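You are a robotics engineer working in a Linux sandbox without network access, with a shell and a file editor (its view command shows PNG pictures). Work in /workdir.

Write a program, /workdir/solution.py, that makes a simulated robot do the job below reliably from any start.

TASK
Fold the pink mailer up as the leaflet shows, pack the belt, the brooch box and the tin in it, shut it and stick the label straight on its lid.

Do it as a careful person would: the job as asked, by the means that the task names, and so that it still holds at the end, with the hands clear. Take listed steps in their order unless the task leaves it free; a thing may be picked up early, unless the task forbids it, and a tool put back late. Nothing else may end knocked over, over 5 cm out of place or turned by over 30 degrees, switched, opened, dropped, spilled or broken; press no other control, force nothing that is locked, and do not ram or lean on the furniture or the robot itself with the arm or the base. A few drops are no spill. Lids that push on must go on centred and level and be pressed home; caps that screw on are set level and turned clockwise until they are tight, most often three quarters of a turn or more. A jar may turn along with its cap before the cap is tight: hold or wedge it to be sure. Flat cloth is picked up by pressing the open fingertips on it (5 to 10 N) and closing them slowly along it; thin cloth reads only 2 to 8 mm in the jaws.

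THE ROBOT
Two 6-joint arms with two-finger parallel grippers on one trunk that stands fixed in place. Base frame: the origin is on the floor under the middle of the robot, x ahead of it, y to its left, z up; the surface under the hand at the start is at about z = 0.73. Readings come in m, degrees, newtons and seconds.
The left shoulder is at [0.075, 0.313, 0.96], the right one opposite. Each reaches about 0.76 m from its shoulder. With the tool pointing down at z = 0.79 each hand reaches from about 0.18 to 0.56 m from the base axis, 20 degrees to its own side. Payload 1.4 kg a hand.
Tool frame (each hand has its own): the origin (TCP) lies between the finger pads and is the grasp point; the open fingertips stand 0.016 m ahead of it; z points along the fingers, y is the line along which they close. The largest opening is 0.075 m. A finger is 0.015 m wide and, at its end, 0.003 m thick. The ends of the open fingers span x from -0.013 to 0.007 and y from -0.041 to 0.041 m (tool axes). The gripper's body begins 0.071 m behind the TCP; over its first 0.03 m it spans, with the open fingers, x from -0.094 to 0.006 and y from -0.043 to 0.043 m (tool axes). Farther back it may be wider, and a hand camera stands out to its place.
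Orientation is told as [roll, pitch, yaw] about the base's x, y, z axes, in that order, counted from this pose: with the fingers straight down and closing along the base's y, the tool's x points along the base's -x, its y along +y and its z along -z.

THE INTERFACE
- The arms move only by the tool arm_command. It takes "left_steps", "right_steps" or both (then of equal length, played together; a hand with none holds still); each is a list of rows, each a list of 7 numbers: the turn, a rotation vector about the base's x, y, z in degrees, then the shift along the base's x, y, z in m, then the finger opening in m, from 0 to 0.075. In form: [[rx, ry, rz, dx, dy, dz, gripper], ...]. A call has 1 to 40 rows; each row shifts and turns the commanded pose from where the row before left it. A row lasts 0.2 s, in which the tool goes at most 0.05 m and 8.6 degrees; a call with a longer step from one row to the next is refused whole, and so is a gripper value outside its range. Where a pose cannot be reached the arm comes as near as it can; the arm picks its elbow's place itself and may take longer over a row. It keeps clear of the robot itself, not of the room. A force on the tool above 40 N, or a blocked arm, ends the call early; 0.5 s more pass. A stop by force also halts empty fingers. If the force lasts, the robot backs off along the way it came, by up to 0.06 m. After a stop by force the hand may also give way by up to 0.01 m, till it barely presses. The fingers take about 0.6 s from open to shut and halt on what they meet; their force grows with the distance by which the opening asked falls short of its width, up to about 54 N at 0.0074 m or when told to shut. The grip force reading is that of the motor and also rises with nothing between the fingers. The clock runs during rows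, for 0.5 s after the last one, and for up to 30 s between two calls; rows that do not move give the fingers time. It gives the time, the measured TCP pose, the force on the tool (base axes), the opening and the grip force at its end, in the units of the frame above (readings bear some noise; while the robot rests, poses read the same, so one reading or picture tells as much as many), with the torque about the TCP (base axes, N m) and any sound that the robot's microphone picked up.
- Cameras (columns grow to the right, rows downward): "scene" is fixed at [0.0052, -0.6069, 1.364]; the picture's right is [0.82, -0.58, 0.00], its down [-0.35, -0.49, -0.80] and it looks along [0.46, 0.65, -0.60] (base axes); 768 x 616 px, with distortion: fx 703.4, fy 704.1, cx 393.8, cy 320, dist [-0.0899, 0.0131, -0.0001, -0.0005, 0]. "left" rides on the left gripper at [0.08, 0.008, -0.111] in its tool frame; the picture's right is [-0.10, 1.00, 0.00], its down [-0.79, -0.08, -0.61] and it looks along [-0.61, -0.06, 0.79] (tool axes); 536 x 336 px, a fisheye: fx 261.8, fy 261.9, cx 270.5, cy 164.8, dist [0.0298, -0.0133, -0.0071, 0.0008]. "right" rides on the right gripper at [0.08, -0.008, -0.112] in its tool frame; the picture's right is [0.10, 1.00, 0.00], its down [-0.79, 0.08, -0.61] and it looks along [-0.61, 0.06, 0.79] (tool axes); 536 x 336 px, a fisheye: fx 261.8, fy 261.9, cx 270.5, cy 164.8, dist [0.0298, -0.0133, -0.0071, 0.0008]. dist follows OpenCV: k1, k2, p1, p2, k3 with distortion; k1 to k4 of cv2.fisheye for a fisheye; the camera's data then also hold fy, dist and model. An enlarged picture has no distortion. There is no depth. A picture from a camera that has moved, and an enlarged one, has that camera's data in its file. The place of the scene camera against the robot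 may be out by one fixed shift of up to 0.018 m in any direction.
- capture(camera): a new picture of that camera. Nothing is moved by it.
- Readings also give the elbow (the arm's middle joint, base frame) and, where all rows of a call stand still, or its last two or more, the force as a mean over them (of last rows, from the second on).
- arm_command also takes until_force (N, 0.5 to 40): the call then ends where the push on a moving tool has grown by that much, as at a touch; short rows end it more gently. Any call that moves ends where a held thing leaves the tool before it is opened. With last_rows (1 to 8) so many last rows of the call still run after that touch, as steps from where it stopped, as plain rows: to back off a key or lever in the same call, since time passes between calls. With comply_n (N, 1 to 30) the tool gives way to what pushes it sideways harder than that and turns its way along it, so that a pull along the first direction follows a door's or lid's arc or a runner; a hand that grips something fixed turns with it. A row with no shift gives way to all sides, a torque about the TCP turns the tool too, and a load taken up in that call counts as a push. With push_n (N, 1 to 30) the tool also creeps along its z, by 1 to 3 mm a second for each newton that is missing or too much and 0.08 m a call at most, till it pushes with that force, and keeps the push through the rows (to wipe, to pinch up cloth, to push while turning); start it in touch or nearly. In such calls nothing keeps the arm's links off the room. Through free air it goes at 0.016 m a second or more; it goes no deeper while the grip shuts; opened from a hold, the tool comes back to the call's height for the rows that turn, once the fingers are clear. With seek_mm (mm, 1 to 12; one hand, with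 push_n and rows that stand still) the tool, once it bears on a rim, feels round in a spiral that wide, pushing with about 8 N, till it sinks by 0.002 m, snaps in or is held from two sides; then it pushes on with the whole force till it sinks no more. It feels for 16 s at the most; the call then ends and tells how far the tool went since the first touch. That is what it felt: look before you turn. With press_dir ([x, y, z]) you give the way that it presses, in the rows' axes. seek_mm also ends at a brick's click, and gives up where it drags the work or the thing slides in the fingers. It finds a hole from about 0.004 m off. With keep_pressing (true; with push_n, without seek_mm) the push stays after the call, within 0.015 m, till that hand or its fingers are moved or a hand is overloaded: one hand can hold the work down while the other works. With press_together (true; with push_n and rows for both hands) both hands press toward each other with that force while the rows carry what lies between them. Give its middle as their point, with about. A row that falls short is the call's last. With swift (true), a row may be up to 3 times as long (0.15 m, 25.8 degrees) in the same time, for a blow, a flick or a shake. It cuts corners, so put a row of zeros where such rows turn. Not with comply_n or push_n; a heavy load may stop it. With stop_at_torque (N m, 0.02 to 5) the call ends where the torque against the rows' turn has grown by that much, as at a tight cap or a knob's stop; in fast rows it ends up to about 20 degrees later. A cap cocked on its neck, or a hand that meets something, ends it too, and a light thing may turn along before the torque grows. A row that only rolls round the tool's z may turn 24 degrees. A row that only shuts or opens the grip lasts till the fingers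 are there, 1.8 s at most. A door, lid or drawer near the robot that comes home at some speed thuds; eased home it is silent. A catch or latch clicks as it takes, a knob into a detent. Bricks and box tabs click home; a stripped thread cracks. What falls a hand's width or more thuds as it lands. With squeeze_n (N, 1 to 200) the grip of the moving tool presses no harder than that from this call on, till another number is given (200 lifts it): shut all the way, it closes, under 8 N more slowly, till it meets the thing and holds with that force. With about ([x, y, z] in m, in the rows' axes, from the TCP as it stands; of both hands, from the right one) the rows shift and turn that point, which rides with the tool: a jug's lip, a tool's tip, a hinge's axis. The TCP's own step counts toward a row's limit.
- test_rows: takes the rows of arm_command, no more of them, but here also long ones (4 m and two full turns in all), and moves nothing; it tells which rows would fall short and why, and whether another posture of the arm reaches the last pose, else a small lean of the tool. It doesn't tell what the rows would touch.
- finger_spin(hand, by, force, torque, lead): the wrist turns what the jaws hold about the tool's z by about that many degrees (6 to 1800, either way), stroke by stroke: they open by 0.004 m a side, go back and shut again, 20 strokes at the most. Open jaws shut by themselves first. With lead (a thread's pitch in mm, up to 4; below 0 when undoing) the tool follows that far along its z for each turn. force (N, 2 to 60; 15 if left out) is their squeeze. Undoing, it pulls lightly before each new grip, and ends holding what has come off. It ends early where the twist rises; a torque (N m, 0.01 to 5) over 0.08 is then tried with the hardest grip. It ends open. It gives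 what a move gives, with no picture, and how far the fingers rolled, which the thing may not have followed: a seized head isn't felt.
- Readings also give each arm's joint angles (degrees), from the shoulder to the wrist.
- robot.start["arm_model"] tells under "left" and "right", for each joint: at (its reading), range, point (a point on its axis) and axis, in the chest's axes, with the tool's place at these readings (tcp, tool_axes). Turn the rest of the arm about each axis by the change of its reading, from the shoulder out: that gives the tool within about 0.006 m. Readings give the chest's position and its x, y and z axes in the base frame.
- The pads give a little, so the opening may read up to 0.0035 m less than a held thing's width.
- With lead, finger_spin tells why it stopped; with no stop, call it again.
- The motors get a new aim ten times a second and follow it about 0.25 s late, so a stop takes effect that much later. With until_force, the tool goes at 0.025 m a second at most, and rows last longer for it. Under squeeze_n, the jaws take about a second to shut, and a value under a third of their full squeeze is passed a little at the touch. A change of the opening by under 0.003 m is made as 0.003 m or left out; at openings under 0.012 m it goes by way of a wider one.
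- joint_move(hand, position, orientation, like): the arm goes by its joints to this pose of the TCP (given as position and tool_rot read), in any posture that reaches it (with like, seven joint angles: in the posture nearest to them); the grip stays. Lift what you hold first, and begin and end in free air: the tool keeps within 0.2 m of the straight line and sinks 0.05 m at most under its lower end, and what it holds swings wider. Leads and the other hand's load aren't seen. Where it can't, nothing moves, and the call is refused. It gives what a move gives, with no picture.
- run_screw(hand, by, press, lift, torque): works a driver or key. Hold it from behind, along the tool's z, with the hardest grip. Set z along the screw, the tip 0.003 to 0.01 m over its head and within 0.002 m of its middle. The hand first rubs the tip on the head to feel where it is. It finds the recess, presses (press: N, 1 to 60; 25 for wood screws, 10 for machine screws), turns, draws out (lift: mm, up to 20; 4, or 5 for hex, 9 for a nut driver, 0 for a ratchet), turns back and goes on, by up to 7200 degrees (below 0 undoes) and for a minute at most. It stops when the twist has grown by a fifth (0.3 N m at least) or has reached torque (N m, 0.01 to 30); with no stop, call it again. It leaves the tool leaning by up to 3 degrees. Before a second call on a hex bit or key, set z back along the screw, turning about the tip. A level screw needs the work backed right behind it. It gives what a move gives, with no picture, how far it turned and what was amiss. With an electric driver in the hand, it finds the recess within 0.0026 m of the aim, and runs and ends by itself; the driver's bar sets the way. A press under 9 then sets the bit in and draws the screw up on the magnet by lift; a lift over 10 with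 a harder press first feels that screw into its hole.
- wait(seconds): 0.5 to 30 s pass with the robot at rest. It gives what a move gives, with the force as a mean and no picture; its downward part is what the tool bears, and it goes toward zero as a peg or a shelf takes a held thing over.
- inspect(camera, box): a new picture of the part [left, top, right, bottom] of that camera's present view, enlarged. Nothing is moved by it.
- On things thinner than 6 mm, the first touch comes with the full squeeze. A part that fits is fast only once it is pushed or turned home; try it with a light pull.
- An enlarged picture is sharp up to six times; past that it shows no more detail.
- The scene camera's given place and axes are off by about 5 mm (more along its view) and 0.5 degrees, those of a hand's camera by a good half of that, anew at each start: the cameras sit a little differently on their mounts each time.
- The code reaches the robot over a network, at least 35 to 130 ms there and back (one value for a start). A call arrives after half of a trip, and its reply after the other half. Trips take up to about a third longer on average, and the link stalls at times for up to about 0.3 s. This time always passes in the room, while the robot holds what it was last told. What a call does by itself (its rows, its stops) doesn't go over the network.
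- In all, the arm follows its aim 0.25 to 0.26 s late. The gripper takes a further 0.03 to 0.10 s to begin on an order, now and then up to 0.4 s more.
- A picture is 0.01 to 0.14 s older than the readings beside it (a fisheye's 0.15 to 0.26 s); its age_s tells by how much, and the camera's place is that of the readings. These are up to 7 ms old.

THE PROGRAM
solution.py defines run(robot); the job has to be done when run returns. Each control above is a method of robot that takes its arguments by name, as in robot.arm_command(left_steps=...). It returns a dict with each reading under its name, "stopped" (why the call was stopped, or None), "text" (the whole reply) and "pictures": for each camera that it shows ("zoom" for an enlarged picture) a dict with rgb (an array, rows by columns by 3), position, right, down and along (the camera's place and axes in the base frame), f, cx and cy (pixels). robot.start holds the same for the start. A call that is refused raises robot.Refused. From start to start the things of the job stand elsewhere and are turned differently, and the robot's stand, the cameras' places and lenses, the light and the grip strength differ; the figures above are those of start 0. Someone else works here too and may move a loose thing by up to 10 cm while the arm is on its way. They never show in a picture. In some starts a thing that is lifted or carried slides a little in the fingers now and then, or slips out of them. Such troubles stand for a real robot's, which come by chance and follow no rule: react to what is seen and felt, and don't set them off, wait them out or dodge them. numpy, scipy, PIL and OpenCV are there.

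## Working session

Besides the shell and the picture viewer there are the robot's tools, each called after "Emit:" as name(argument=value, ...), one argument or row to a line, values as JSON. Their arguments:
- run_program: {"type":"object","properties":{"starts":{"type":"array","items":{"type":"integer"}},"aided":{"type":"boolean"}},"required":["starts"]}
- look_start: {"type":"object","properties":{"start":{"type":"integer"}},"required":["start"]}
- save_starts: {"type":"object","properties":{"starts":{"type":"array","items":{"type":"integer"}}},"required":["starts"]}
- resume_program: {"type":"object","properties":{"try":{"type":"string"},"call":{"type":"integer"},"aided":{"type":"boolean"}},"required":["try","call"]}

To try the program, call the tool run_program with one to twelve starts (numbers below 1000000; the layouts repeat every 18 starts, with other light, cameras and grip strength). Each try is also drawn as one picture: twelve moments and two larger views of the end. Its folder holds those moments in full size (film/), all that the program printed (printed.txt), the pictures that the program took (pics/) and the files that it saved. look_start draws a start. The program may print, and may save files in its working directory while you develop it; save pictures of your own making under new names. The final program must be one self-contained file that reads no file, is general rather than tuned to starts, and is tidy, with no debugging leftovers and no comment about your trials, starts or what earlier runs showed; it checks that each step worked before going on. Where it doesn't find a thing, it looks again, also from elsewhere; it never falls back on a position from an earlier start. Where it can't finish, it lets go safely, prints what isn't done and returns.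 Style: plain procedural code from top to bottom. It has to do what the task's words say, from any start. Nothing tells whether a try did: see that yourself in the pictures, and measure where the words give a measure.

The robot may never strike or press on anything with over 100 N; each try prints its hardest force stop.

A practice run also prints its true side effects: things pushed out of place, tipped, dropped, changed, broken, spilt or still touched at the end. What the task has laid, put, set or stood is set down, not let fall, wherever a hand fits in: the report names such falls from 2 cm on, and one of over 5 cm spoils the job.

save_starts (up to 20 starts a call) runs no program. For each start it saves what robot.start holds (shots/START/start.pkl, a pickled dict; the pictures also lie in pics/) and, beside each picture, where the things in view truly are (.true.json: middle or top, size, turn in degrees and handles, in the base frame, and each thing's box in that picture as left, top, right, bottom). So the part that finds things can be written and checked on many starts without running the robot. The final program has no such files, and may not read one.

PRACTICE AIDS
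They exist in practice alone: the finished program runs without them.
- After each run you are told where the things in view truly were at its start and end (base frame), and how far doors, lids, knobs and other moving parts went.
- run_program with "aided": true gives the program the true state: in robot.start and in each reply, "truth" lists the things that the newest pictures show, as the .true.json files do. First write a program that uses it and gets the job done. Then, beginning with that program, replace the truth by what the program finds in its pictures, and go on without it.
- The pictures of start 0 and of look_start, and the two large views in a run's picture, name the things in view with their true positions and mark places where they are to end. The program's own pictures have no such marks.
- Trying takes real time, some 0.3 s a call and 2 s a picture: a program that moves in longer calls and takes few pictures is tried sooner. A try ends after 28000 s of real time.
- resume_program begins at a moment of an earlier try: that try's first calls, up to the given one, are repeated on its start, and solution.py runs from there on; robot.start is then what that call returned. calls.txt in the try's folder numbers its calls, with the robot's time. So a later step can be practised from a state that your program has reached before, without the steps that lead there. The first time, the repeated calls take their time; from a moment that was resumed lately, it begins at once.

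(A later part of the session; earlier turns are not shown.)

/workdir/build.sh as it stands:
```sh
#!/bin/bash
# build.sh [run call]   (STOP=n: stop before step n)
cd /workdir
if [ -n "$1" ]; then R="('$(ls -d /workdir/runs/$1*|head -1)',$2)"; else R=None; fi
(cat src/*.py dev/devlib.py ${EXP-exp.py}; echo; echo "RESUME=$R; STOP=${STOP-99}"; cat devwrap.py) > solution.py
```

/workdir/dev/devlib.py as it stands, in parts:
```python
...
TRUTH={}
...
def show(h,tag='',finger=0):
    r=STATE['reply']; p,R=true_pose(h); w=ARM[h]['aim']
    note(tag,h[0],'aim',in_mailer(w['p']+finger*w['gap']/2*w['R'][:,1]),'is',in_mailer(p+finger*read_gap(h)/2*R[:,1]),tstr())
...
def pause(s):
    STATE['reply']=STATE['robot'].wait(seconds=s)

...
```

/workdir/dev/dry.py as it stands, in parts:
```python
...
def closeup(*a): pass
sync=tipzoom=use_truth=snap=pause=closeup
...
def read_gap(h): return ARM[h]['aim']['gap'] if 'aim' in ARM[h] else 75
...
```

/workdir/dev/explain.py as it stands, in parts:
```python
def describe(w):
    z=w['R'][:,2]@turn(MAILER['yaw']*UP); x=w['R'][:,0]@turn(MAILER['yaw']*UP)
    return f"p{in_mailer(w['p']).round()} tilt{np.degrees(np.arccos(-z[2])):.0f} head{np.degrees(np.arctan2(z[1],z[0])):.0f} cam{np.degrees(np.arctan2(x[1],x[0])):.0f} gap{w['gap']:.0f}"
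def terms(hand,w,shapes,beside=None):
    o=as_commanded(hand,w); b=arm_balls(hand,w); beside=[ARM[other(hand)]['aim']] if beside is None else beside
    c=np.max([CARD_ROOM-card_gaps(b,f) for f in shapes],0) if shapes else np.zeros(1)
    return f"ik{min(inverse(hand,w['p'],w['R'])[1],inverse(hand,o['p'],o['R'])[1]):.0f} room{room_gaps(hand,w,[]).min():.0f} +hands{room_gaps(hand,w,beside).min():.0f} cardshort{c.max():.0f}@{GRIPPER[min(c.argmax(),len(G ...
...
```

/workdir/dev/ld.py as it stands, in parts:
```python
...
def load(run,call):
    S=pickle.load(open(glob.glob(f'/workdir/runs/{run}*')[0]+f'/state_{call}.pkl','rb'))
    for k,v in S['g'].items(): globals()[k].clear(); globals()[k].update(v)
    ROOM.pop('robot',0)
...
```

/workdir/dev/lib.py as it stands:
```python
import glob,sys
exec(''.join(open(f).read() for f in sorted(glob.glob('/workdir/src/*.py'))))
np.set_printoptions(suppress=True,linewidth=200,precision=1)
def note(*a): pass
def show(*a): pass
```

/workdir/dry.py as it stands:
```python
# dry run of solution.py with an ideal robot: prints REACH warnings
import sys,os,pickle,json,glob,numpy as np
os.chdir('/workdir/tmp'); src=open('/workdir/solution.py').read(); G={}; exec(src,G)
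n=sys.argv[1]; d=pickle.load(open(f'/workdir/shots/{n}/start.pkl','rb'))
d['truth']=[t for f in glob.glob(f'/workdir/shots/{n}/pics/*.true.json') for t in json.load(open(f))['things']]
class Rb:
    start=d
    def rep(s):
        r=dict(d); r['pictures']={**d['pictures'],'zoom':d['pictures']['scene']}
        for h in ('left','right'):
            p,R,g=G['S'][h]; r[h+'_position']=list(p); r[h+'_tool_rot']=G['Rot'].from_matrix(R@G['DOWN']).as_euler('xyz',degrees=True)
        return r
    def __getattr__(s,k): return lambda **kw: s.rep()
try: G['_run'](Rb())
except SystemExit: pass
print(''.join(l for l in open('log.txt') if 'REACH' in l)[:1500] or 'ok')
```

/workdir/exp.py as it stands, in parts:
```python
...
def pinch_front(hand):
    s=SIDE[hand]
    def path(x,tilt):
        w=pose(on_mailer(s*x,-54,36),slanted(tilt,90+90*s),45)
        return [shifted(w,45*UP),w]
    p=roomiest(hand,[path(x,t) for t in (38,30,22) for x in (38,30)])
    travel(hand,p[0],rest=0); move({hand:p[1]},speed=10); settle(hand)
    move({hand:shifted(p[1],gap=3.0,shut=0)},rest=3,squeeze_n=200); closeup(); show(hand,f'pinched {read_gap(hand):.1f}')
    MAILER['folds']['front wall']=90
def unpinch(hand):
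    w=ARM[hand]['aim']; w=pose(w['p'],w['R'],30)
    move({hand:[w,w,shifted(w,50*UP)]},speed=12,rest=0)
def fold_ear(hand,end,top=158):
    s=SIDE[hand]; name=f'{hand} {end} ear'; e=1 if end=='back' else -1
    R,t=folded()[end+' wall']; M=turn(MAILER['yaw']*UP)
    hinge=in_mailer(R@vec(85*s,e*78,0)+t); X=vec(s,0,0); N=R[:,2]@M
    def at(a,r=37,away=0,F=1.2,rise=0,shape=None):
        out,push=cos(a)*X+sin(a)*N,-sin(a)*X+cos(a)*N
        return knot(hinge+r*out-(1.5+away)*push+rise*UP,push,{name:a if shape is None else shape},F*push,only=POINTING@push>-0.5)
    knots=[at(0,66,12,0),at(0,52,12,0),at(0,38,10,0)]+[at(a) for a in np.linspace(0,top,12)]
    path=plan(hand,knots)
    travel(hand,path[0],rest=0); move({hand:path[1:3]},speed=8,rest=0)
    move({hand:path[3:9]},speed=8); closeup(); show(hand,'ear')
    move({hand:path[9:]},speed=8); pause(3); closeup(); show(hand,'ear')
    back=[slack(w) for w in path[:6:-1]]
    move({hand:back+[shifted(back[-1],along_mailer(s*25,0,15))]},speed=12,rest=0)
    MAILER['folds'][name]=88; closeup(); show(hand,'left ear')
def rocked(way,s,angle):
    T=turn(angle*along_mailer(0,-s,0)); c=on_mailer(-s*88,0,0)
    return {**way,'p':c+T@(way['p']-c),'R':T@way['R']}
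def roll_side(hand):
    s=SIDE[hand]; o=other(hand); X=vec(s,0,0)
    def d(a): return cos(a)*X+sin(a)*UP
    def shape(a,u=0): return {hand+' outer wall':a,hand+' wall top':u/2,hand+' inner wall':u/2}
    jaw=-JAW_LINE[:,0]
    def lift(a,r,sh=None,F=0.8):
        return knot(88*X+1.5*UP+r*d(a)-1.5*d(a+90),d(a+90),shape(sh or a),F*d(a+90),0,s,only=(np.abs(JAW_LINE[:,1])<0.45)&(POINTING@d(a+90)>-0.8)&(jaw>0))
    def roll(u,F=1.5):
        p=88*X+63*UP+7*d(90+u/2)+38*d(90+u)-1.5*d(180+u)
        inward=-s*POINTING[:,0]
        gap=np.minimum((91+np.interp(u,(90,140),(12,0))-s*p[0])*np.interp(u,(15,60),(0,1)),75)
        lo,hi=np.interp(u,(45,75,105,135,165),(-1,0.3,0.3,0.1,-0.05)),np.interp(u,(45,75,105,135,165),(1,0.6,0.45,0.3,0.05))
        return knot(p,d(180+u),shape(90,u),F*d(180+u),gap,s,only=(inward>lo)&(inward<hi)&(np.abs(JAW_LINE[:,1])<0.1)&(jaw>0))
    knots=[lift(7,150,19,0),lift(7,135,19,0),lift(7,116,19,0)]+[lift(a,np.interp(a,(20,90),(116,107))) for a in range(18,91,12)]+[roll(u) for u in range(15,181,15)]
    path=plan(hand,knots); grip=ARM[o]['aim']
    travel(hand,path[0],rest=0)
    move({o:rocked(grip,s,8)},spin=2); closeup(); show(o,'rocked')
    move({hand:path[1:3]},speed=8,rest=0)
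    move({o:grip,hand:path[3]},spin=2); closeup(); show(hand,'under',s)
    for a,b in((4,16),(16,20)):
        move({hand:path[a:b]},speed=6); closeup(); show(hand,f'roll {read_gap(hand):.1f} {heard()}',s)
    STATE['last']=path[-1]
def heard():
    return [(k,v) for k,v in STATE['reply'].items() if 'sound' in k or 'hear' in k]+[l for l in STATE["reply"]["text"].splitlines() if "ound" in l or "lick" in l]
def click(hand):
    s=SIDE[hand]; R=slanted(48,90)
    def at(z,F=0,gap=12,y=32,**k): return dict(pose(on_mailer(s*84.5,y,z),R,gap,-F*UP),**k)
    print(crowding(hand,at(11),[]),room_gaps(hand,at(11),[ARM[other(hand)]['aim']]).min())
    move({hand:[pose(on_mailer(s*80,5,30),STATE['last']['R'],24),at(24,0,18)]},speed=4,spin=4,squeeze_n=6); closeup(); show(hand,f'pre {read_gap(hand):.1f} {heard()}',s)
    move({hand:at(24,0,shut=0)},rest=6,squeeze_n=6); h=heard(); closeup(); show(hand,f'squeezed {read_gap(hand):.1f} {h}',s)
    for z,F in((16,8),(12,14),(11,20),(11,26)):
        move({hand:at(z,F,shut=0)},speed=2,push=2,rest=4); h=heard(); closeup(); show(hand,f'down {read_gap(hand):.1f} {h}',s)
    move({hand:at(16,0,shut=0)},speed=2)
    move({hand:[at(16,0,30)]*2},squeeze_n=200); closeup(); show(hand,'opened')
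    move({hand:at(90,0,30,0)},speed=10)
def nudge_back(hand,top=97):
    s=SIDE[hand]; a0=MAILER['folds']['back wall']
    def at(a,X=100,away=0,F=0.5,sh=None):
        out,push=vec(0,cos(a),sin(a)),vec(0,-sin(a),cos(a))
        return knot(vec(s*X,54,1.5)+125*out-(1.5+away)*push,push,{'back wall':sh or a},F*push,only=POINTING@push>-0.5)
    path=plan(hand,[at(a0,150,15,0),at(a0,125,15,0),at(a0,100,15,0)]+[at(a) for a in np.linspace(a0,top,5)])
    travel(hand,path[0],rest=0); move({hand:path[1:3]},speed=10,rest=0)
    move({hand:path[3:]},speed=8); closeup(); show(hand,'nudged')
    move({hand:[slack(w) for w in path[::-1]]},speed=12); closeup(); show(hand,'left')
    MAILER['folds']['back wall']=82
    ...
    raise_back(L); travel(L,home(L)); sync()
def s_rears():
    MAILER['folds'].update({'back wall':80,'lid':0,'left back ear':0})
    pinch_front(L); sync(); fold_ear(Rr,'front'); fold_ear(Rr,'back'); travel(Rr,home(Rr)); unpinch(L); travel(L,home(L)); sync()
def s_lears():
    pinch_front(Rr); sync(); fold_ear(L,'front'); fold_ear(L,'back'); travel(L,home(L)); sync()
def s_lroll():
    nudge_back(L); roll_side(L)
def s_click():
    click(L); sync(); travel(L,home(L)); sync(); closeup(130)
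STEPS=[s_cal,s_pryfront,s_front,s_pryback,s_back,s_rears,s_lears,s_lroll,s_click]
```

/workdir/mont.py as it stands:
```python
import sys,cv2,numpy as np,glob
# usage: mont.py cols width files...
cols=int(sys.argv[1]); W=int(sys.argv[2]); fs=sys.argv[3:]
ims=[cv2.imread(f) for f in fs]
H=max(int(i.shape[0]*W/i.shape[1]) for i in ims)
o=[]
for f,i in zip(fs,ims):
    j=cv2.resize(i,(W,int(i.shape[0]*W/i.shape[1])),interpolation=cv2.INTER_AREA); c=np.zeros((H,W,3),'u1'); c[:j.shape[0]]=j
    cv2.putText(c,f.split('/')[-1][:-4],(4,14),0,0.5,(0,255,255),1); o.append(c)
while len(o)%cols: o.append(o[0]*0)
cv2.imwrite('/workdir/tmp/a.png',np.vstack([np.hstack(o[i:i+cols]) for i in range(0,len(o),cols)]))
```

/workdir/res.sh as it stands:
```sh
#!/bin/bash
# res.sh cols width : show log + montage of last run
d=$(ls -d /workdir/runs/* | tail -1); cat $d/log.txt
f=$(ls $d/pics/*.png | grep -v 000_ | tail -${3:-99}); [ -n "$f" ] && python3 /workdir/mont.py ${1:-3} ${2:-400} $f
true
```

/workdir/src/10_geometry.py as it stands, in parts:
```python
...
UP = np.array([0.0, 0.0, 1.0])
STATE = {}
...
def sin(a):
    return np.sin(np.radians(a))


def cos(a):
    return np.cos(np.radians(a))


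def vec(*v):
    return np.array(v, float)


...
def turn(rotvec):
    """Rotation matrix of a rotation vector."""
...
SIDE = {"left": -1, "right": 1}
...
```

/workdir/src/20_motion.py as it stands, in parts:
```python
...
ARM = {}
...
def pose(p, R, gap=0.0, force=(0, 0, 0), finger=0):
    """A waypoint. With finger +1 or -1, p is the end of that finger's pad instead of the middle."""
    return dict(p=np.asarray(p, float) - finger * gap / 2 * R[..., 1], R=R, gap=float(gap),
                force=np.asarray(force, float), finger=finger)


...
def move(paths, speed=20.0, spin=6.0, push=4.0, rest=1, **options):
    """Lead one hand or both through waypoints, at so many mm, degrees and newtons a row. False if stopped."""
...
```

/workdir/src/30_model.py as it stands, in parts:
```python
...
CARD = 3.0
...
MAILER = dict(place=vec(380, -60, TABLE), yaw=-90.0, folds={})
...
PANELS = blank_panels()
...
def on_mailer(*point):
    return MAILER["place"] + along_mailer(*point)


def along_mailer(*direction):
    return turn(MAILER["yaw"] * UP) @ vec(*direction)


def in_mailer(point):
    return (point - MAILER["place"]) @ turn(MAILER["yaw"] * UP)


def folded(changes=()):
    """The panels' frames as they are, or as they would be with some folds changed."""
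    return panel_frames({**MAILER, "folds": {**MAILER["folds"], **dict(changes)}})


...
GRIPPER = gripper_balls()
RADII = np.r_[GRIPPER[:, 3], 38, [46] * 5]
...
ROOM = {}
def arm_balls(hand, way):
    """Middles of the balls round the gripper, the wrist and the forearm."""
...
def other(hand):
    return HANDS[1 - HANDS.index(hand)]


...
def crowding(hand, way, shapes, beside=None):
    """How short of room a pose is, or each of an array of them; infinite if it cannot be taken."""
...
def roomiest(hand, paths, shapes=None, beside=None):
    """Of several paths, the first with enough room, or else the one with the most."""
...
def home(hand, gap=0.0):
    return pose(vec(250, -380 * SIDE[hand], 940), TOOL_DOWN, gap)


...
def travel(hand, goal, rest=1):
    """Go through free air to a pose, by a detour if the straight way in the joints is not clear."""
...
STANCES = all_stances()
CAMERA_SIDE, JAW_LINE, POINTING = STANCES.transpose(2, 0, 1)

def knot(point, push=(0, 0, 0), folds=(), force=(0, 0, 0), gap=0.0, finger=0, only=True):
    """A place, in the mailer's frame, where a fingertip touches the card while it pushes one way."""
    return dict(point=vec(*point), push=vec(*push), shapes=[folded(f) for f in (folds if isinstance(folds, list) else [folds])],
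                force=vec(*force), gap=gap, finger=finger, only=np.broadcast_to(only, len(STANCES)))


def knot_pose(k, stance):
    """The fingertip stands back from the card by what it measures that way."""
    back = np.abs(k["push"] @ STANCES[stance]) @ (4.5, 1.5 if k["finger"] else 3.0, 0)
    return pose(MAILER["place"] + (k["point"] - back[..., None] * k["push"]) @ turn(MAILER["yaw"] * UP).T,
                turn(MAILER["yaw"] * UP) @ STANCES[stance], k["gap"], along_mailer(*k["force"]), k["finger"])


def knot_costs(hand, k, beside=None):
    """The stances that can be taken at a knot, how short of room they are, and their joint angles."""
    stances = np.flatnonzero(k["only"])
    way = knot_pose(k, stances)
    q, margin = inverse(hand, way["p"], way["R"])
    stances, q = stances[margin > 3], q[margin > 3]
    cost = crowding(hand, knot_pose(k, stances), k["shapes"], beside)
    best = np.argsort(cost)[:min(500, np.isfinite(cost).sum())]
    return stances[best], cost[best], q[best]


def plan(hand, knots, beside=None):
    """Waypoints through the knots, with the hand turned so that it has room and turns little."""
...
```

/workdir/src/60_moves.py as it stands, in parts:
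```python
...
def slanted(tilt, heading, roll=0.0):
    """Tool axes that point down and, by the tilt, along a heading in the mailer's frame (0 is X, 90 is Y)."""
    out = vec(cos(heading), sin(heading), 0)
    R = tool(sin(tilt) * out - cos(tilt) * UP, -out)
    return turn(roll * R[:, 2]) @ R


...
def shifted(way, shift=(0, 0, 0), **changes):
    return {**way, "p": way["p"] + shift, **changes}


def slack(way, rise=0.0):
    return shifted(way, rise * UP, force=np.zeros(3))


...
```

View /workdir/tmp/a.png

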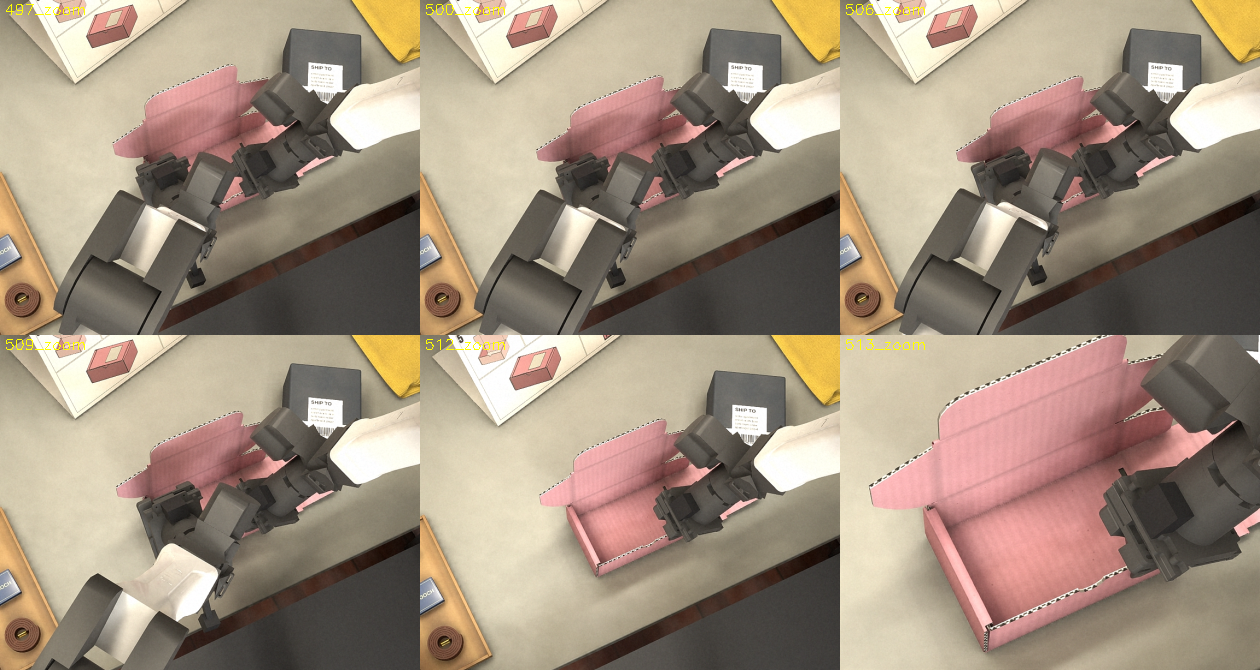

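```bash
cd /workdir
python3 - <<'E'
s=open('exp.py').read()
old=s[s.index("def roll_side(hand):"):s.index("def nudge_back")]
new='''def roll_side(hand):
    s=SIDE[hand]; o=other(hand); X=vec(s,0,0)
    def d(a): return cos(a)*X+sin(a)*UP
    def shape(a,u=0): return {hand+' outer wall':a,hand+' wall top':u/2,hand+' inner wall':u/2}
    inward,upright=-s*POINTING[:,0],(np.abs(JAW_LINE[:,1])<0.2)&(JAW_LINE[:,0]<0)
    def lift(a,r,sh=None,F=0.8):
        return knot(88*X+1.5*UP+r*d(a)-1.5*d(a+90),d(a+90),shape(sh or a),F*d(a+90),0,s,only=(np.abs(JAW_LINE[:,1])<0.45)&(POINTING@d(a+90)>-0.8)&(JAW_LINE[:,0]<0))
    def roll(u,F=1.5):
        p=88*X+63*UP+7*d(90+u/2)+38*d(90+u)-1.5*d(180+u)+vec(0,np.interp(u,(0,120),(0,28)),0)
        gap=np.minimum((91+np.interp(u,(90,140),(12,0))-s*p[0])*np.interp(u,(15,60),(0,1)),75)
        lo,hi=np.interp(u,(45,75,105,135,165),(-1,0.25,0.25,0.1,-0.05)),np.interp(u,(45,75,105,135,165),(1,0.6,0.45,0.3,0.05))
        return knot(p,d(180+u),shape(90,u),F*d(180+u),gap,s,only=(inward>lo)&(inward<hi)&upright&(POINTING[:,1]>np.interp(u,(45,135),(-1,0.65)))&(POINTING[:,1]<0.8))
    knots=[lift(7,150,19,0),lift(7,135,19,0),lift(7,116,19,0)]+[lift(a,np.interp(a,(20,90),(116,107))) for a in range(18,91,12)]+[roll(u) for u in range(15,166,15)]
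    path=plan(hand,knots); grip=ARM[o]['aim']
    travel(hand,path[0],rest=0)
    move({o:rocked(grip,s,8)},spin=2)
    move({hand:path[1:3]},speed=8,rest=0)
    move({o:grip,hand:path[3]},spin=2); closeup(); show(hand,'under',s)
    def at(z,F=0,**k): return dict(pose(on_mailer(s*84.5,32,z),slanted(48,90),14,-F*UP),**k)
    move({hand:path[4:16]},speed=7,rest=0); show(hand,f'roll {read_gap(hand):.1f}',s)
    move({hand:path[16:]+[at(24)]},speed=5,squeeze_n=6); closeup(); show(hand,f'roll {read_gap(hand):.1f} {heard()}',s)
    for z,F in((24,0),(12,14),(11,22),(11,27),(11,31),(11,31)):
        move({hand:at(z,F,shut=0)},speed=3,push=2,rest=5); h=heard(); closeup(); show(hand,f'down {F} {read_gap(hand):.1f} {h} {STATE["reply"].get(hand+"_wrist_force")}',s)
        if 'click' in h: break
    move({hand:at(18,0,shut=0)},speed=2,squeeze_n=200)
    MAILER['folds'].update(shape(90,180)); MAILER['folds'].update({'back wall':88,'front wall':89})
def heard():
    return STATE['reply'].get('heard') or ''
def slide(hand,place,yaw):
    w=ARM[hand]['aim']; T=turn((yaw-MAILER['yaw'])*UP)
    goal={**w,'p':place+T@(w['p']-MAILER['place']),'R':T@w['R']}
    move({hand:[shifted(w,2*UP),shifted(goal,2*UP),goal]},speed=10,spin=3); MAILER.update(place=place,yaw=yaw)
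'''
s=s.replace(old,new)
old=s[s.index("def s_rears():"):]
new='''def s_rears():
    MAILER['folds'].update({'back wall':80,'lid':0,'left back ear':0})
    pinch_front(L); sync(); slide(L,vec(350,-15,MAILER['place'][2]),-90); sync(); fold_ear(Rr,'front'); fold_ear(Rr,'back'); sync(); pinch_front(Rr); unpinch(L); sync()
def s_lears():
    fold_ear(L,'front'); fold_ear(L,'back'); sync(); nudge_back(L)
def s_lroll():
    roll_side(L); unpinch(Rr); sync()
def s_rroll():
    roll_side(Rr); unpinch(L); travel(L,home(L)); unpinch(Rr); travel(Rr,home(Rr)); sync(); closeup(130)
STEPS=[s_cal,s_pryfront,s_front,s_pryback,s_back,s_rears,s_lears,s_lroll,s_rroll]
'''
s=s.replace(old,new)
s=s.replace("move({hand:[w,w,shifted(w,50*UP)]},speed=12,rest=0)","move({hand:[w,w,shifted(w,(78-in_mailer(w['p'])[2])*UP)]},speed=12,rest=0)")
s=s.replace("move({hand:path[3:9]},speed=8); closeup(); show(hand,'ear')\n    move({hand:path[9:]},speed=8); pause(3); closeup(); show(hand,'ear')","move({hand:path[3:]},speed=8); pause(3); closeup(); show(hand,'ear')")
s=s.replace("MAILER['folds'][name]=88; closeup(); show(hand,'left ear')","MAILER['folds'][name]=92")
open('exp.py','w').write(s)
E
python3 dev/dry.py 037 312
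```

```text
-- s_rears
  room left 0.0
    worst p[-38. -54.  81.] tilt38 head-0 cam-180 gap45 ik53 room94 +hands94 cardshort-24@[ 4. -2. -3.]
  plan right 16
    0 p[151. -73.  26.] tilt45 head165 cam-127 gap0 ik23 room20 +hands20 cardshort-13@[-79. -14. -70.]
    14 p[ 53. -34.  26.] tilt45 head180 cam-125 gap0 ik42 room47 +hands47 cardshort-0@[-79. -14. -70.]
  plan right 258
    0 p[151.  76.  22.] tilt23 head-150 cam-88 gap0 ik31 room20 +hands20 cardshort-7@[  -9.   27. -102.]
    14 p[52. 40. 28.] tilt45 head105 cam-114 gap0 ik34 room59 +hands38 cardshort2@[-79.  14. -70.]
  room right 119.4817146078259
    worst p[ 38. -54.  36.] tilt38 head180 cam-0 gap45 ik38 room90 +hands11 cardshort-8@[ -4. -10. -55.]
  (9 s)
-- s_lears
  plan left 16
    0 p[-151.  -73.   26.] tilt45 head15 cam-53 gap0 ik21 room23 +hands23 cardshort-13@[-79.  14. -70.]
    14 p[-53. -34.  26.] tilt45 head0 cam-55 gap0 ik43 room86 +hands79 cardshort-0@[-79.  14. -70.]
  plan left 38
    0 p[-151.   76.   22.] tilt66 head15 cam-75 gap0 ik23 room132 +hands132 cardshort-4@[  -9.   27. -102.]
    14 p[-52.  40.  28.] tilt66 head30 cam-60 gap0 ik17 room77 +hands77 cardshort1@[-55. -14. -70.]
  plan left 9
    0 p[-150.   97.  121.] tilt45 head-15 cam-105 gap0 ik16 room231 +hands196 cardshort-28@[ 4. -2. -3.]
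    7 p[-100.   45.  126.] tilt45 head-15 cam-105 gap0 ik32 room186 +hands124 cardshort-2@[ 4. -2. -3.]
  (9 s)
-- s_lroll
  no plan at 19 [-60.9  28.   32.7] 0
FAILED there is no room for the left hand to work
```

```bash
cd /workdir && cat >> dev/explain.py <<'E'
_knot_costs=knot_costs
def knot_costs(hand,k,beside=None):
    r=_knot_costs(hand,k,beside)
    if not len(r[0]):
        st=np.flatnonzero(k['only']); print('   no stance at',k['point'],'of',len(st))
        for i in st[::max(1,len(st)//5)][:6]:
            w=knot_pose(k,i); print('      ',describe(w),terms(hand,w,k['shapes'],beside))
    return r
E
sed -i 's/pinch_front(Rr); unpinch(L); sync()/unpinch(L); travel(L,home(L)); pinch_front(Rr); sync()/' exp.py; python3 dev/dry.py 037 312 | tail -8
```

```text
  plan left 9
    0 p[-150.   97.  121.] tilt45 head-15 cam-105 gap0 ik16 room231 +hands196 cardshort-28@[ 4. -2. -3.]
    7 p[-100.   45.  126.] tilt45 head-15 cam-105 gap0 ik32 room186 +hands124 cardshort-2@[ 4. -2. -3.]
  (9 s)
-- s_lroll
   no stance at [-60.9  28.   32.7] of 0
  no plan at 19 [-60.9  28.   32.7] 0
FAILED there is no room for the left hand to work
```

```bash
cd /workdir && python3 - <<'E'
s=open('exp.py').read()
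old=s[s.index("    inward,upright="):s.index("    travel(hand,path[0],rest=0)\n    move({o:rocked")]
new='''    def stroke(f0,i0):
        def way(p,push,a,F,gap=0):
            R=turn(np.interp(a,(20,135,195,255),(i0,23,20,0))*along_mailer(0,s,0))@slanted(np.interp(a,(90,220),(f0,48)),90)
            p=p-push*(1.5+np.abs(along_mailer(*push)@R)@(4.5,1.5,0))
            return pose(on_mailer(*p),R,gap,F*along_mailer(*push),s)
        def lift(a,r,F=0.8): return way(88*X+1.5*UP+r*d(a),d(a+90),a,F)
        def roll(u):
            p=88*X+63*UP+7*d(90+u/2)+38*d(90+u)+vec(0,np.interp(u,(0,120),(0,28)),0)
            return way(p,d(180+u),90+u,1.5,min((94+np.interp(u,(90,140),(12,0))-s*p[0])*np.interp(u,(15,60),(0,1)),75))
        return [lift(7,150,0),lift(7,135,0),lift(7,116,0)]+[lift(a,np.interp(a,(20,90),(116,107))) for a in range(18,91,12)]+[roll(u) for u in range(15,166,15)]
    path=roomiest(hand,[stroke(f,i) for f in (35,25,45,15) for i in (30,20,40)],[folded(shape(45))]*0+[{k:v for k,v in folded().items() if not (k.startswith(hand) and 'wall' in k)}]); grip=ARM[o]['aim']
'''
s=s.replace(old,new)
open('exp.py','w').write(s)
E
python3 dev/dry.py 037 312 | tail -8
```

```text
    7 p[-100.   45.  126.] tilt45 head-15 cam-105 gap0 ik32 room186 +hands124 cardshort-2@[ 4. -2. -3.]
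  (8 s)
-- s_lroll
  room left 0.0
    worst p[-237.    0.   15.] tilt45 head54 cam-71 gap0 ik16 room21 +hands21 cardshort-15@[ 4.  2. -3.]
-- s_rroll
  room right 115.37035711272861
    worst p[79. 28. 28.] tilt48 head90 cam-90 gap23 ik34 room43 +hands10 cardshort-2@[  1.  -5. -30.]
```

```bash
cd /workdir && ./build.sh 037 312
```

```text
(no output)
```

Emit:
resume_program(
  try="037_start13",
  call=312,
  aided=true,
)

```text
start 13: the program ran to its end; ended at 652 s after 166 calls; force stops 4, the hardest at 41 N; side effects: order box right back ear is still touched; picture: runs/044_start13/film.png
truly, at the start (base frame, m): pink mailer middle [0.347, -0.066, 0.731], turned -88.0 degrees; belt middle [0.309, 0.276, 0.744], turned -87.0 degrees; pink mailer inside top [0.351, -0.066, 0.733], turned -88.0 degrees; brooch box middle [0.389, 0.281, 0.744], turned -83.0 degrees; tin middle [0.469, 0.285, 0.744], turned -87.0 degrees; label middle [0.414, -0.302, 0.805], turned -121.0 degrees; pink mailer front wall middle [0.263, -0.068, 0.731], turned to 0.0 degrees (shut 90.0, open 0.0); pink mailer back wall middle [0.432, -0.064, 0.731], turned to -0.0 degrees (shut 90.0, open 0.0); pink mailer right outer wall middle [0.35, -0.185, 0.731], turned to -0.0 degrees (shut 90.0, open 0.0); pink mailer right front ear middle [0.267, -0.177, 0.731], turned to -0.0 degrees (shut 90.0, open 0.0); pink mailer left outer wall middle [0.344, 0.053, 0.731], turned to -0.0 degrees (shut 90.0, open 0.0); pink mailer left front ear middle [0.261, 0.041, 0.731], turned to -0.0 degrees (shut 90.0, open 0.0); pink mailer right wall top middle [0.351, -0.219, 0.731], turned to 0.0 degrees (shut 90.0, open 0.0); pink mailer right back ear middle [0.433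, -0.172, 0.731], turned to 0.0 degrees (shut 90.0, open 0.0); pink mailer left back ear middle [0.427, 0.045, 0.731], turned to 0.0 degrees (shut 90.0, open 0.0); pink mailer left wall top middle [0.343, 0.087, 0.731], turned to 0.0 degrees (shut 90.0, open 0.0)
truly, at the end (base frame, m): pink mailer middle [0.343, -0.009, 0.748], turned -104.0 degrees; belt middle [0.35, 0.249, 0.744], turned -103.0 degrees; pink mailer inside top [0.347, -0.01, 0.749], turned -104.0 degrees; brooch box middle [0.404, 0.272, 0.744], turned -82.0 degrees; tin middle [0.484, 0.276, 0.744], turned -86.0 degrees; label middle [0.414, -0.302, 0.805], turned -121.0 degrees; pink mailer right back ear middle [0.371, -0.107, 0.781], turned to 79.5 degrees (shut 90.0, open 0.0); pink mailer right outer wall middle [0.314, -0.124, 0.757], turned to 0.7 degrees (shut 90.0, open 0.0); pink mailer right front ear middle [0.296, -0.083, 0.792], turned to 87.9 degrees (shut 90.0, open 0.0); pink mailer right wall top middle [0.306, -0.157, 0.76], turned to 1.2 degrees (shut 90.0, open 0.0); pink mailer back wall middle [0.412, -0.026, 0.762], turned to 65.5 degrees (shut 90.0, open 0.0); pink mailer right lid wing middle [0.436, -0.13, 0.837], turned to 0.0 degrees (shut 90.0, open 0.0); pink mailer right inner wall middle [0.298, -0.189, 0.764], turned to 1.0 degrees (shut 90.0, open 0.0); pink mailer lid middle [0.461, -0.034, 0.829], turned to -0.6 degrees (shut 90.0, open 0.0); pink mailer front wall middle [0.294, 0.006, 0.789], turned to 82.4 degrees (shut 90.0, open 0.0); order tray middle [0.404, 0.272, 0.736], turned -86.0 degrees
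truly, parts that move: pink mailer front wall turns from 90 (shut) to 0 (open) degrees: 0 at the start, 0 to 92 on the way, 82.4 at the end; pink mailer back wall turns from 90 (shut) to 0 (open) degrees: -0 at the start, -0 to 92.5 on the way, 65.5 at the end; pink mailer right outer wall turns from 90 (shut) to 0 (open) degrees: -0 at the start, -0 to 6.9 on the way, 0.7 at the end; pink mailer right front ear turns from 90 (shut) to 0 (open) degrees: -0 at the start, -0.9 to 163.5 on the way, 87.9 at the end; pink mailer left outer wall turns from 90 (shut) to 0 (open) degrees: -0 at the start, -0.2 to 91.4 on the way, 44.5 at the end; pink mailer left front ear turns from 90 (shut) to 0 (open) degrees: -0 at the start, -0.9 to 163 on the way, 94.1 at the end; pink mailer right wall top turns from 90 (shut) to 0 (open) degrees: 0 at the start, -0.4 to 1.2 on the way, 1.2 at the end; pink mailer right back ear turns from 90 (shut) to 0 (open) degrees: 0 at the start, -1.3 to 145.5 on the way, 79.5 at the end
FAILED Failed('the left arm met something on its way')
```

```bash
cd /workdir && sed -i 's|cat $d/log.txt|grep -v -E "settle\|room \|plan " $d/log.txt \| cut -c1-190|' res.sh; ./res.sh 4 320 12
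```

```text
312 ===== 5 s_rears
325 pinched 2.3 l aim [-38. -54.  36.] is [-39.4 -54.   35.7] M[349 -69 732] -88 t0 bw=78 fw=89 lbe=-1 lfe=-1 llw=-1 l=1 rfe=-1
326 sync M[349 -69 732] -88 t0 bw=78 fw=89 lbe=-1 lfe=-1 llw=-1 l=1 rfe=-1
329 sync M[345 -18 733] -90 t1 bw=77 fw=89 lbe=-1 lfe=-1 llw=-1 l=1 rfe=-1
337 ear r aim [ 53.2 -34.5  26. ] is [ 52.6 -35.7  25.1] M[347 -15 732] -90 t0 bw=76 fw=89 lfe=-1 rbe=-1 rfe=163
347 ear r aim [52.4 41.9 28.9] is [54.5 43.2 28.2] M[344 -15 732] -90 t0 bw=62 fw=90 lfe=-1 l=1 rbe=145 rfe=94
350 sync M[344 -15 732] -90 t0 fw=90 lfe=-1 rbe=84 rfe=94
369 pinched 2.3 r aim [ 38. -54.  36.] is [ 39.7 -56.6  33.1] M[343 -16 732] -91 t0 bw=64 fw=90 lfe=-1 rbe=84 rfe=94
370 sync M[343 -16 732] -91 t0 bw=64 fw=90 lfe=-1 rbe=84 rfe=94
370 ===== 6 s_lears
378 ear l aim [-53.2 -33.9  25.5] is [-51.6 -34.9  24.6] M[346 -17 732] -91 t0 bw=64 fw=90 lbe=-1 lfe=163 rbe=83 rfe=94
388 ear l aim [-52.3  48.7  31. ] is [-64.3  72.9  32.2] M[340 -21 731] -93 t0 bw=86 fw=92 lbe=43 lfe=94 llw=-4 rbe=83 rfe=94
391 sync M[332 -12 732] -89 t1 fw=92 lbe=24 lfe=94 llw=-1 rbe=83 rfe=94 row=1
398 nudged l aim [-100.    44.9  126.3] is [-97.7  48.5 124.8] M[334 -13 733] -89 t1 bw=92 fw=92 lbe=24 llw=2 l=3 rbe=83 rfe=94 row=1 tf=1
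401 left l aim [-150.   129.2  103.7] is [-148.6  127.5  102.1] M[335 -13 732] -89 t0 bw=80 fw=91 lbe=24 lfe=94 llw=2 rbe=83 rfe=94 row=1
401 ===== 7 s_lroll
410 under l aim [-199.5    0.    33.6] is [-199.4    1.8   32.1] M[348 -14 734] -91 t2 fw=88 lfe=94 liw=9 low=13 lwt=10 rbe=83 rfe=94 row=1 rwt=1
412 roll 61.9 l aim [-45.1  21.   72.7] is [-39.8  21.3  74.6] M[352 -19 733] -92 t1 fw=88 lbe=85 lfe=94 liw=65 low=84 lwt=30 rbe=83 rfe=94 row=1 rwt=1
415 roll 34.2  l aim [-77.5  32.   24. ] is [-45.9  65.4  65.5] M[353 -19 733] -93 t2 bw=46 fw=87 lbe=91 lfe=101 liw=91 llw=1 low=91 lwt=11 rfe=94 row=1
418 down 0 31.2  [-1.3, 2.7, 11.2] l aim [-77.5  32.   24. ] is [-48.5  65.6  65.3] M[353 -19 733] -93 t2 bw=48 fw=87 lbe=91 lfe=102 liw=93 llw=1 low=91 lwt=10 rfe=94 row=1
421 down 14 31.5  [-9.1, 7.4, 31.7] l aim [-77.5  32.   12. ] is [-47.5  70.3  61.8] M[354 -19 733] -93 t2 bw=48 fw=87 lbe=92 lfe=123 liw=95 llw=1 low=91 lwt=10 rfe=94 row=1
423 STOP stopped in row 4 (left hand): the force on the tool passed its limit at 40 N (the readings are from after the stop); the commanded pose is now the measured one
424 down 22 30.0  [-1.0, 1.2, 2.8] l aim [-57.3  75.7  69.8] is [-49.4  76.2  71. ] M[357 -20 733] -93 t2 bw=49 fw=87 lbe=89 lfe=95 liw=78 llw=1 low=88 lwt=22 rfe=94 row=1
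426 STOP stopped in row 19 (left hand): the force on the tool passed its limit at 41 N (the readings are from after the stop); the commanded pose is now the measured one
427 down 27 20.9  [-0.5, 1.8, 2.2] l aim [-61.8  81.9  74. ] is [-58.4  82.2  74.5] M[359 -21 734] -94 t2 bw=50 fw=86 lbe=87 lfe=95 liw=70 llw=1 low=87 lwt=22 rfe=94 row=1
429 STOP stopped in row 21 (left hand): the force on the tool passed its limit at 41 N (the readings are from after the stop); the commanded pose is now the measured one
430 down 31 0.0  [-0.8, 1.9, 2.8] l aim [-64.5  94.3  81.4] is [-71.4  93.5  80.2] M[358 -22 734] -94 t2 bw=54 fw=87 lbe=79 lfe=96 liw=65 llw=1 low=74 lwt=23 rfe=94 row=1
432 STOP stopped in row 30 (left hand): the force on the tool passed its limit at 40 N (the readings are from after the stop); the commanded pose is now the measured one
433 down 31 0.0  [-0.9, 2.0, 4.6] l aim [-39.5  96.   79.9] is [-46.3  95.6  78.3] M[353 -23 734] -93 t2 bw=58 fw=88 lbe=77 lfe=96 liw=76 llw=1 low=70 lwt=26 rfe=94
440 sync M[341 -22 731] -93 t0 bw=59 fw=83 lbe=81 lfe=94 liw=92 llw=1 low=74 lwt=21 rfe=94
440 ===== 8 s_rroll
444 STOP stopped in row 5 (left hand): the arm was blocked (hand on something outside); the commanded pose is now the measured one
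449 under r aim [199.5  -0.   33.6] is [204.1  13.4  42.1] M[321 -14 731] -93 t0 bw=60 lbe=76 lfe=94 liw=89 llw=1 low=67 lwt=23 rwt=1
451 roll 59.3 r aim [45.1 21.  72.7] is [57.3 25.  68.2] M[321 -14 731] -93 t0 bw=60 lbe=76 liw=89 llw=1 lwt=23 rbe=83 rfe=94
454 roll 14.1  r aim [77.5 32.  24. ] is [78.  40.1 27.5] M[321 -14 731] -93 t0 bw=60 lbe=76 liw=89 llw=1 low=68 lwt=23 rbe=75 rfe=94
457 down 0 3.4  [-0.9, 2.4, 0.7] r aim [77.5 32.  24. ] is [79.2 39.4 27.3] M[320 -17 731] -93 t0 bw=60 lbe=76 liw=89 llw=1 low=67 lwt=23 rbe=89 rfe=94
460 down 14 3.4  [-5.3, 0.0, 18.3] r aim [77.5 32.  12. ] is [76.6 42.1 21.3] M[319 -17 732] -93 t1 bw=60 lbe=76 liw=89 llw=1 low=67 lwt=23 rbe=89 rfe=94
463 down 22 3.8  [-4.6, 0.4, 23.1] r aim [77.5 32.  11. ] is [77.  42.6 17.4] M[317 -18 735] -91 t4 bw=60 lbe=76 liw=89 llw=1 low=67 lwt=23 rbe=89 rfe=94 row=1
466 down 27 3.8  [-4.0, 0.0, 23.5] r aim [77.5 32.  11. ] is [77.  42.5 16.8] M[317 -19 736] -91 t5 bw=60 lbe=76 liw=89 llw=1 low=67 lwt=23 rbe=90 rfe=94 row=2
469 down 31 3.8  [-3.9, 1.2, 22.8] r aim [77.5 32.  11. ] is [77.  42.7 16.7] M[317 -19 737] -91 t6 bw=60 lbe=76 liw=89 llw=1 low=67 lwt=23 rbe=90 rfe=94 row=2
472 down 31 3.8  [-4.6, 1.2, 22.9] r aim [77.5 32.  11. ] is [76.9 42.9 16.7] M[316 -19 737] -90 t6 bw=60 lbe=76 liw=89 llw=1 low=67 lwt=23 rbe=90 rfe=94 row=2
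478 STOP stopped in row 13 (left hand): the held thing left the tool; the commanded pose is now the measured one
478 EXC     try: step()
         ~~~~^^
  File "solution.py", line 1217, in s_rroll
    roll_side(Rr); unpinch(L); travel(L,home(L)); unpinch(Rr); travel(Rr,home(Rr)); sync(); closeup(130)
                               ~~~~~~^^^^^^^^^^^
  File "solution.py", line 550, in travel
    raise Failed(f"the {hand} arm met something on its way")
<run_path>.Failed: the left arm met something on its way
```

View /workdir/tmp/a.png

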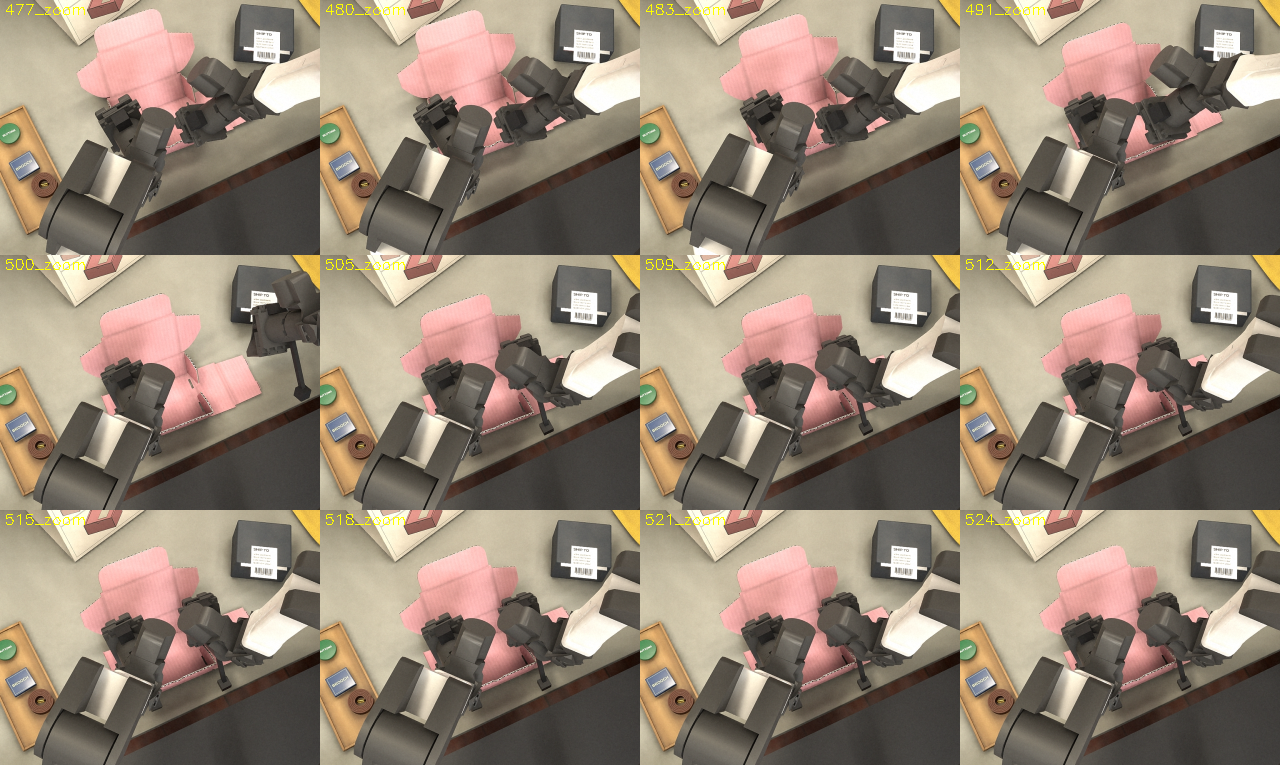

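```bash
cd /workdir
python3 - <<'E'
import json,glob
t=json.load(open(glob.glob('shots/13/pics/*scene*.true.json')[0]))
for x in (t if isinstance(t,list) else t.get('things',t)):
    if 'pink mailer ' not in x['name']: print(x)
s=open('src/30_model.py').read()
s=s.replace('''def knot(point, push=(0, 0, 0), folds=(), force=(0, 0, 0), gap=0.0, finger=0, only=True):
    """A place, in the mailer's frame, where a fingertip touches the card while it pushes one way."""
    return dict(point=vec(*point), push=vec(*push), shapes=[folded(f) for f in (folds if isinstance(folds, list) else [folds])],
                force=vec(*force), gap=gap, finger=finger, only=np.broadcast_to(only, len(STANCES)))
''','''def knot(point, push=(0, 0, 0), folds=(), force=(0, 0, 0), gap=0.0, finger=0, only=True, panel=None):
    """A place, in the mailer's frame, where a fingertip touches a panel while it pushes one way."""
    return dict(point=vec(*point), push=vec(*push), shapes=[folded(f) for f in (folds if isinstance(folds, list) else [folds])],
                force=vec(*force), gap=gap, finger=finger, only=np.broadcast_to(only, len(STANCES)), panel=panel)


def overlap(hand, k, way):
    """How far the fingers would reach through the panel that their tip is to push."""
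    (R, t), hull = k["shapes"][0][k["panel"]], PANELS[k["panel"]]["hull"]
    local = (arm_balls(hand, way) - t) @ R
    aside = (local[..., :2] @ hull[:, :2].T + hull[:, 2]).max(-1)
    depth = np.sign(along_mailer(*k["push"]) @ R[:, 2]) * local[..., 2] + CARD / 2
    return np.maximum(np.minimum(depth, 3 - aside) + RADII, 0)[..., np.flatnonzero(GRIPPER[:, 4])].max(-1)
''')
s=s.replace('''    cost = crowding(hand, knot_pose(k, stances), k["shapes"], beside)
''','''    way = knot_pose(k, stances)
    cost = crowding(hand, way, k["shapes"], beside) + (4 * overlap(hand, k, way) ** 2 if k["panel"] else 0)
''')
open('src/30_model.py','w').write(s)
s=open('exp.py').read()
old=s[s.index("def fold_ear("):s.index("def rocked(")]
new='''def fold_ear(hand,end,top=160):
    s=SIDE[hand]; name=f'{hand} {end} ear'; e=1 if end=='back' else -1
    R,t=folded()[end+' wall']; M=turn(MAILER['yaw']*UP)
    hinge=in_mailer(R@vec(85*s,e*64,0)+t); X=vec(s,0,0); N=R[:,2]@M
    def at(a,r=40,away=0,F=1.2,rise=0):
        out,push=cos(a)*X+sin(a)*N,-sin(a)*X+cos(a)*N
        p=hinge+r*out-(1.5+away)*push
        return knot(p+rise*UP,push,{name:a},F*push,only=POINTING@push>-0.5,panel=name)
    knots=[at(0,62,12,0,25),at(0,56,12,0),at(0,42,10,0)]+[at(a) for a in np.linspace(0,top,12)]
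    path=plan(hand,knots)
    travel(hand,path[0],rest=0); move({hand:path[1:3]},speed=8,rest=0)
    move({hand:path[3:9]},speed=8); closeup(); show(hand,'ear')
    move({hand:path[9:]},speed=8); pause(3); closeup(); show(hand,'ear')
    back=[slack(w) for w in path[:6:-1]]
    move({hand:back+[shifted(back[-1],along_mailer(s*25,0,25))]},speed=12,rest=0)
    MAILER['folds'][name]=92
'''
s=s.replace(old,new)
s=s.replace("    MAILER['folds']['front wall']=90\n","    MAILER['folds']['front wall']=90; bear(hand,10)\ndef bear(hand,F):\n    move({hand:shifted(ARM[hand]['aim'],force=-F*UP)},push=3,rest=0)\n")
s=s.replace("    w=ARM[hand]['aim']; w=pose(w['p'],w['R'],30)","    bear(hand,0); w=ARM[hand]['aim']; w=pose(w['p'],w['R'],30)")
s=s.replace("move({o:rocked(grip,s,8)},spin=2)","move({o:[slack(grip),rocked(slack(grip),s,8)]},spin=2)").replace("move({o:grip,hand:path[3]},spin=2)","move({o:[slack(grip),grip],hand:path[3]},spin=2)")
s=s.replace("move({hand:[shifted(w,2*UP),shifted(goal,2*UP),goal]},speed=10,spin=3)","move({hand:[slack(w),slack(w,2),slack(goal,2),slack(goal),goal]},speed=10,spin=3)")
s=s.replace("move({hand:at(18,0,shut=0)},speed=2,squeeze_n=200)","assert 'click' in h\n    move({hand:at(16,10,shut=0)},speed=2,squeeze_n=200)")
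s=s.replace("fold_ear(L,'back'); sync(); nudge_back(L)","fold_ear(L,'back'); sync(); nudge_back(L); assert min(v for k,v in TRUTH.items() if 'ear' in k)>80")
s=s.replace("fold_ear(Rr,'back'); sync(); unpinch","fold_ear(Rr,'back'); sync()\n    if MAILER['folds']['back wall']<74: nudge_back(Rr)\n    unpinch")
s=s.replace("def s_rears():\n","def s_rears():\n    ROOM['tray']=(vec(389,281,741),-86,vec(55,130,11))\n")
open('exp.py','w').write(s)
E
V=1 python3 dev/dry.py 037 312 | grep -v "^    [1247] \|^    1[013] "
```

```text
{'name': 'pink mailer', 'centre': [0.347, -0.066, 0.731], 'size': [0.176, 0.108, 0.003], 'yaw': -88.0, 'tilt': 0, 'foot_top_z': [0.73, 0.733], 'box': [387, 300, 495, 388]}
{'name': 'belt', 'centre': [0.309, 0.276, 0.744], 'size': [0.052, 0.052, 0.016], 'yaw': -87.0, 'tilt': 0, 'foot_top_z': [0.736, 0.752], 'box': [264, 420, 295, 451]}
{'name': 'brooch box', 'centre': [0.389, 0.281, 0.744], 'size': [0.05, 0.044, 0.016], 'yaw': -83.0, 'tilt': 0, 'foot_top_z': [0.736, 0.752], 'box': [243, 379, 279, 413]}
{'name': 'tin', 'centre': [0.469, 0.285, 0.744], 'size': [0.046, 0.046, 0.016], 'yaw': -87.0, 'tilt': 0, 'foot_top_z': [0.736, 0.752], 'box': [231, 347, 257, 372]}
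{'name': 'label', 'centre': [0.414, -0.302, 0.805], 'size': [0.056, 0.076, 0.0], 'yaw': -121.0, 'tilt': 0, 'foot_top_z': [0.805, 0.806], 'box': [523, 244, 553, 269]}
-- s_rears
  room left 0.0
    worst p[-38. -54.  81.] tilt38 head-0 cam-180 gap45 ik53 room94 +hands94 cardshort-24@[ 4. -2. -3.]
  plan right 162
    0 p[147. -72.  36.] tilt34 head150 cam-146 gap0 ik14 room39 +hands39 cardshort-22@[ 4.  2. -3.]
    3 p[125. -60.  12.] tilt34 head150 cam-146 gap0 ik17 room34 +hands34 cardshort1@[ -2.   8. -42.]
    5 p[122. -39.  12.] tilt34 head150 cam-146 gap0 ik22 room54 +hands54 cardshort-3@[-7.  2. -3.]
    6 p[117. -30.  12.] tilt34 head150 cam-146 gap0 ik24 room52 +hands52 cardshort-4@[ 4.  2. -3.]
    8 p[102. -17.  12.] tilt34 head165 cam-131 gap0 ik37 room36 +hands36 cardshort-3@[ 4.  2. -3.]
    9 p[ 93. -14.  12.] tilt34 head165 cam-131 gap0 ik38 room40 +hands40 cardshort-3@[ 4.  2. -3.]
    12 p[ 63. -20.  12.] tilt34 head165 cam-131 gap0 ik38 room66 +hands64 cardshort-0@[  84.    0. -135.]
    14 p[ 50. -34.  12.] tilt45 head165 cam-116 gap0 ik32 room31 +hands31 cardshort7@[ -4. -10. -55.]
  plan right 526
    0 p[147.  74.  33.] tilt34 head-150 cam-60 gap0 ik22 room25 +hands25 cardshort-13@[  -9.   27. -102.]
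    3 p[125.  62.  10.] tilt45 head-150 cam-60 gap0 ik19 room15 +hands15 cardshort-1@[  3.   3. -19.]
    5 p[123.  42.  14.] tilt45 head-150 cam-60 gap0 ik24 room15 +hands15 cardshort3@[ -33.   27. -102.]
    6 p[118.  33.  15.] tilt45 head180 cam-79 gap0 ik42 room8 +hands8 cardshort3@[ -56.   27. -102.]
    8 p[102.  20.  18.] tilt56 head150 cam-102 gap0 ik29 room19 +hands19 cardshort-3@[ 4.  2. -3.]
    9 p[92. 17. 18.] tilt56 head150 cam-111 gap0 ik29 room23 +hands23 cardshort-4@[ 4.  2. -3.]
    12 p[62. 24. 17.] tilt56 head150 cam-120 gap0 ik32 room38 +hands38 cardshort-0@[ -2.   8. -42.]
    14 p[49. 37. 15.] tilt56 head150 cam-129 gap0 ik34 room44 +hands44 cardshort5@[ -79.  -27. -102.]
  room right 0.0
    worst p[ 38. -54.  81.] tilt38 head180 cam-0 gap45 ik41 room93 +hands93 cardshort-30@[ 4.  2. -3.]
FAILED there is no free way for the right arm
```

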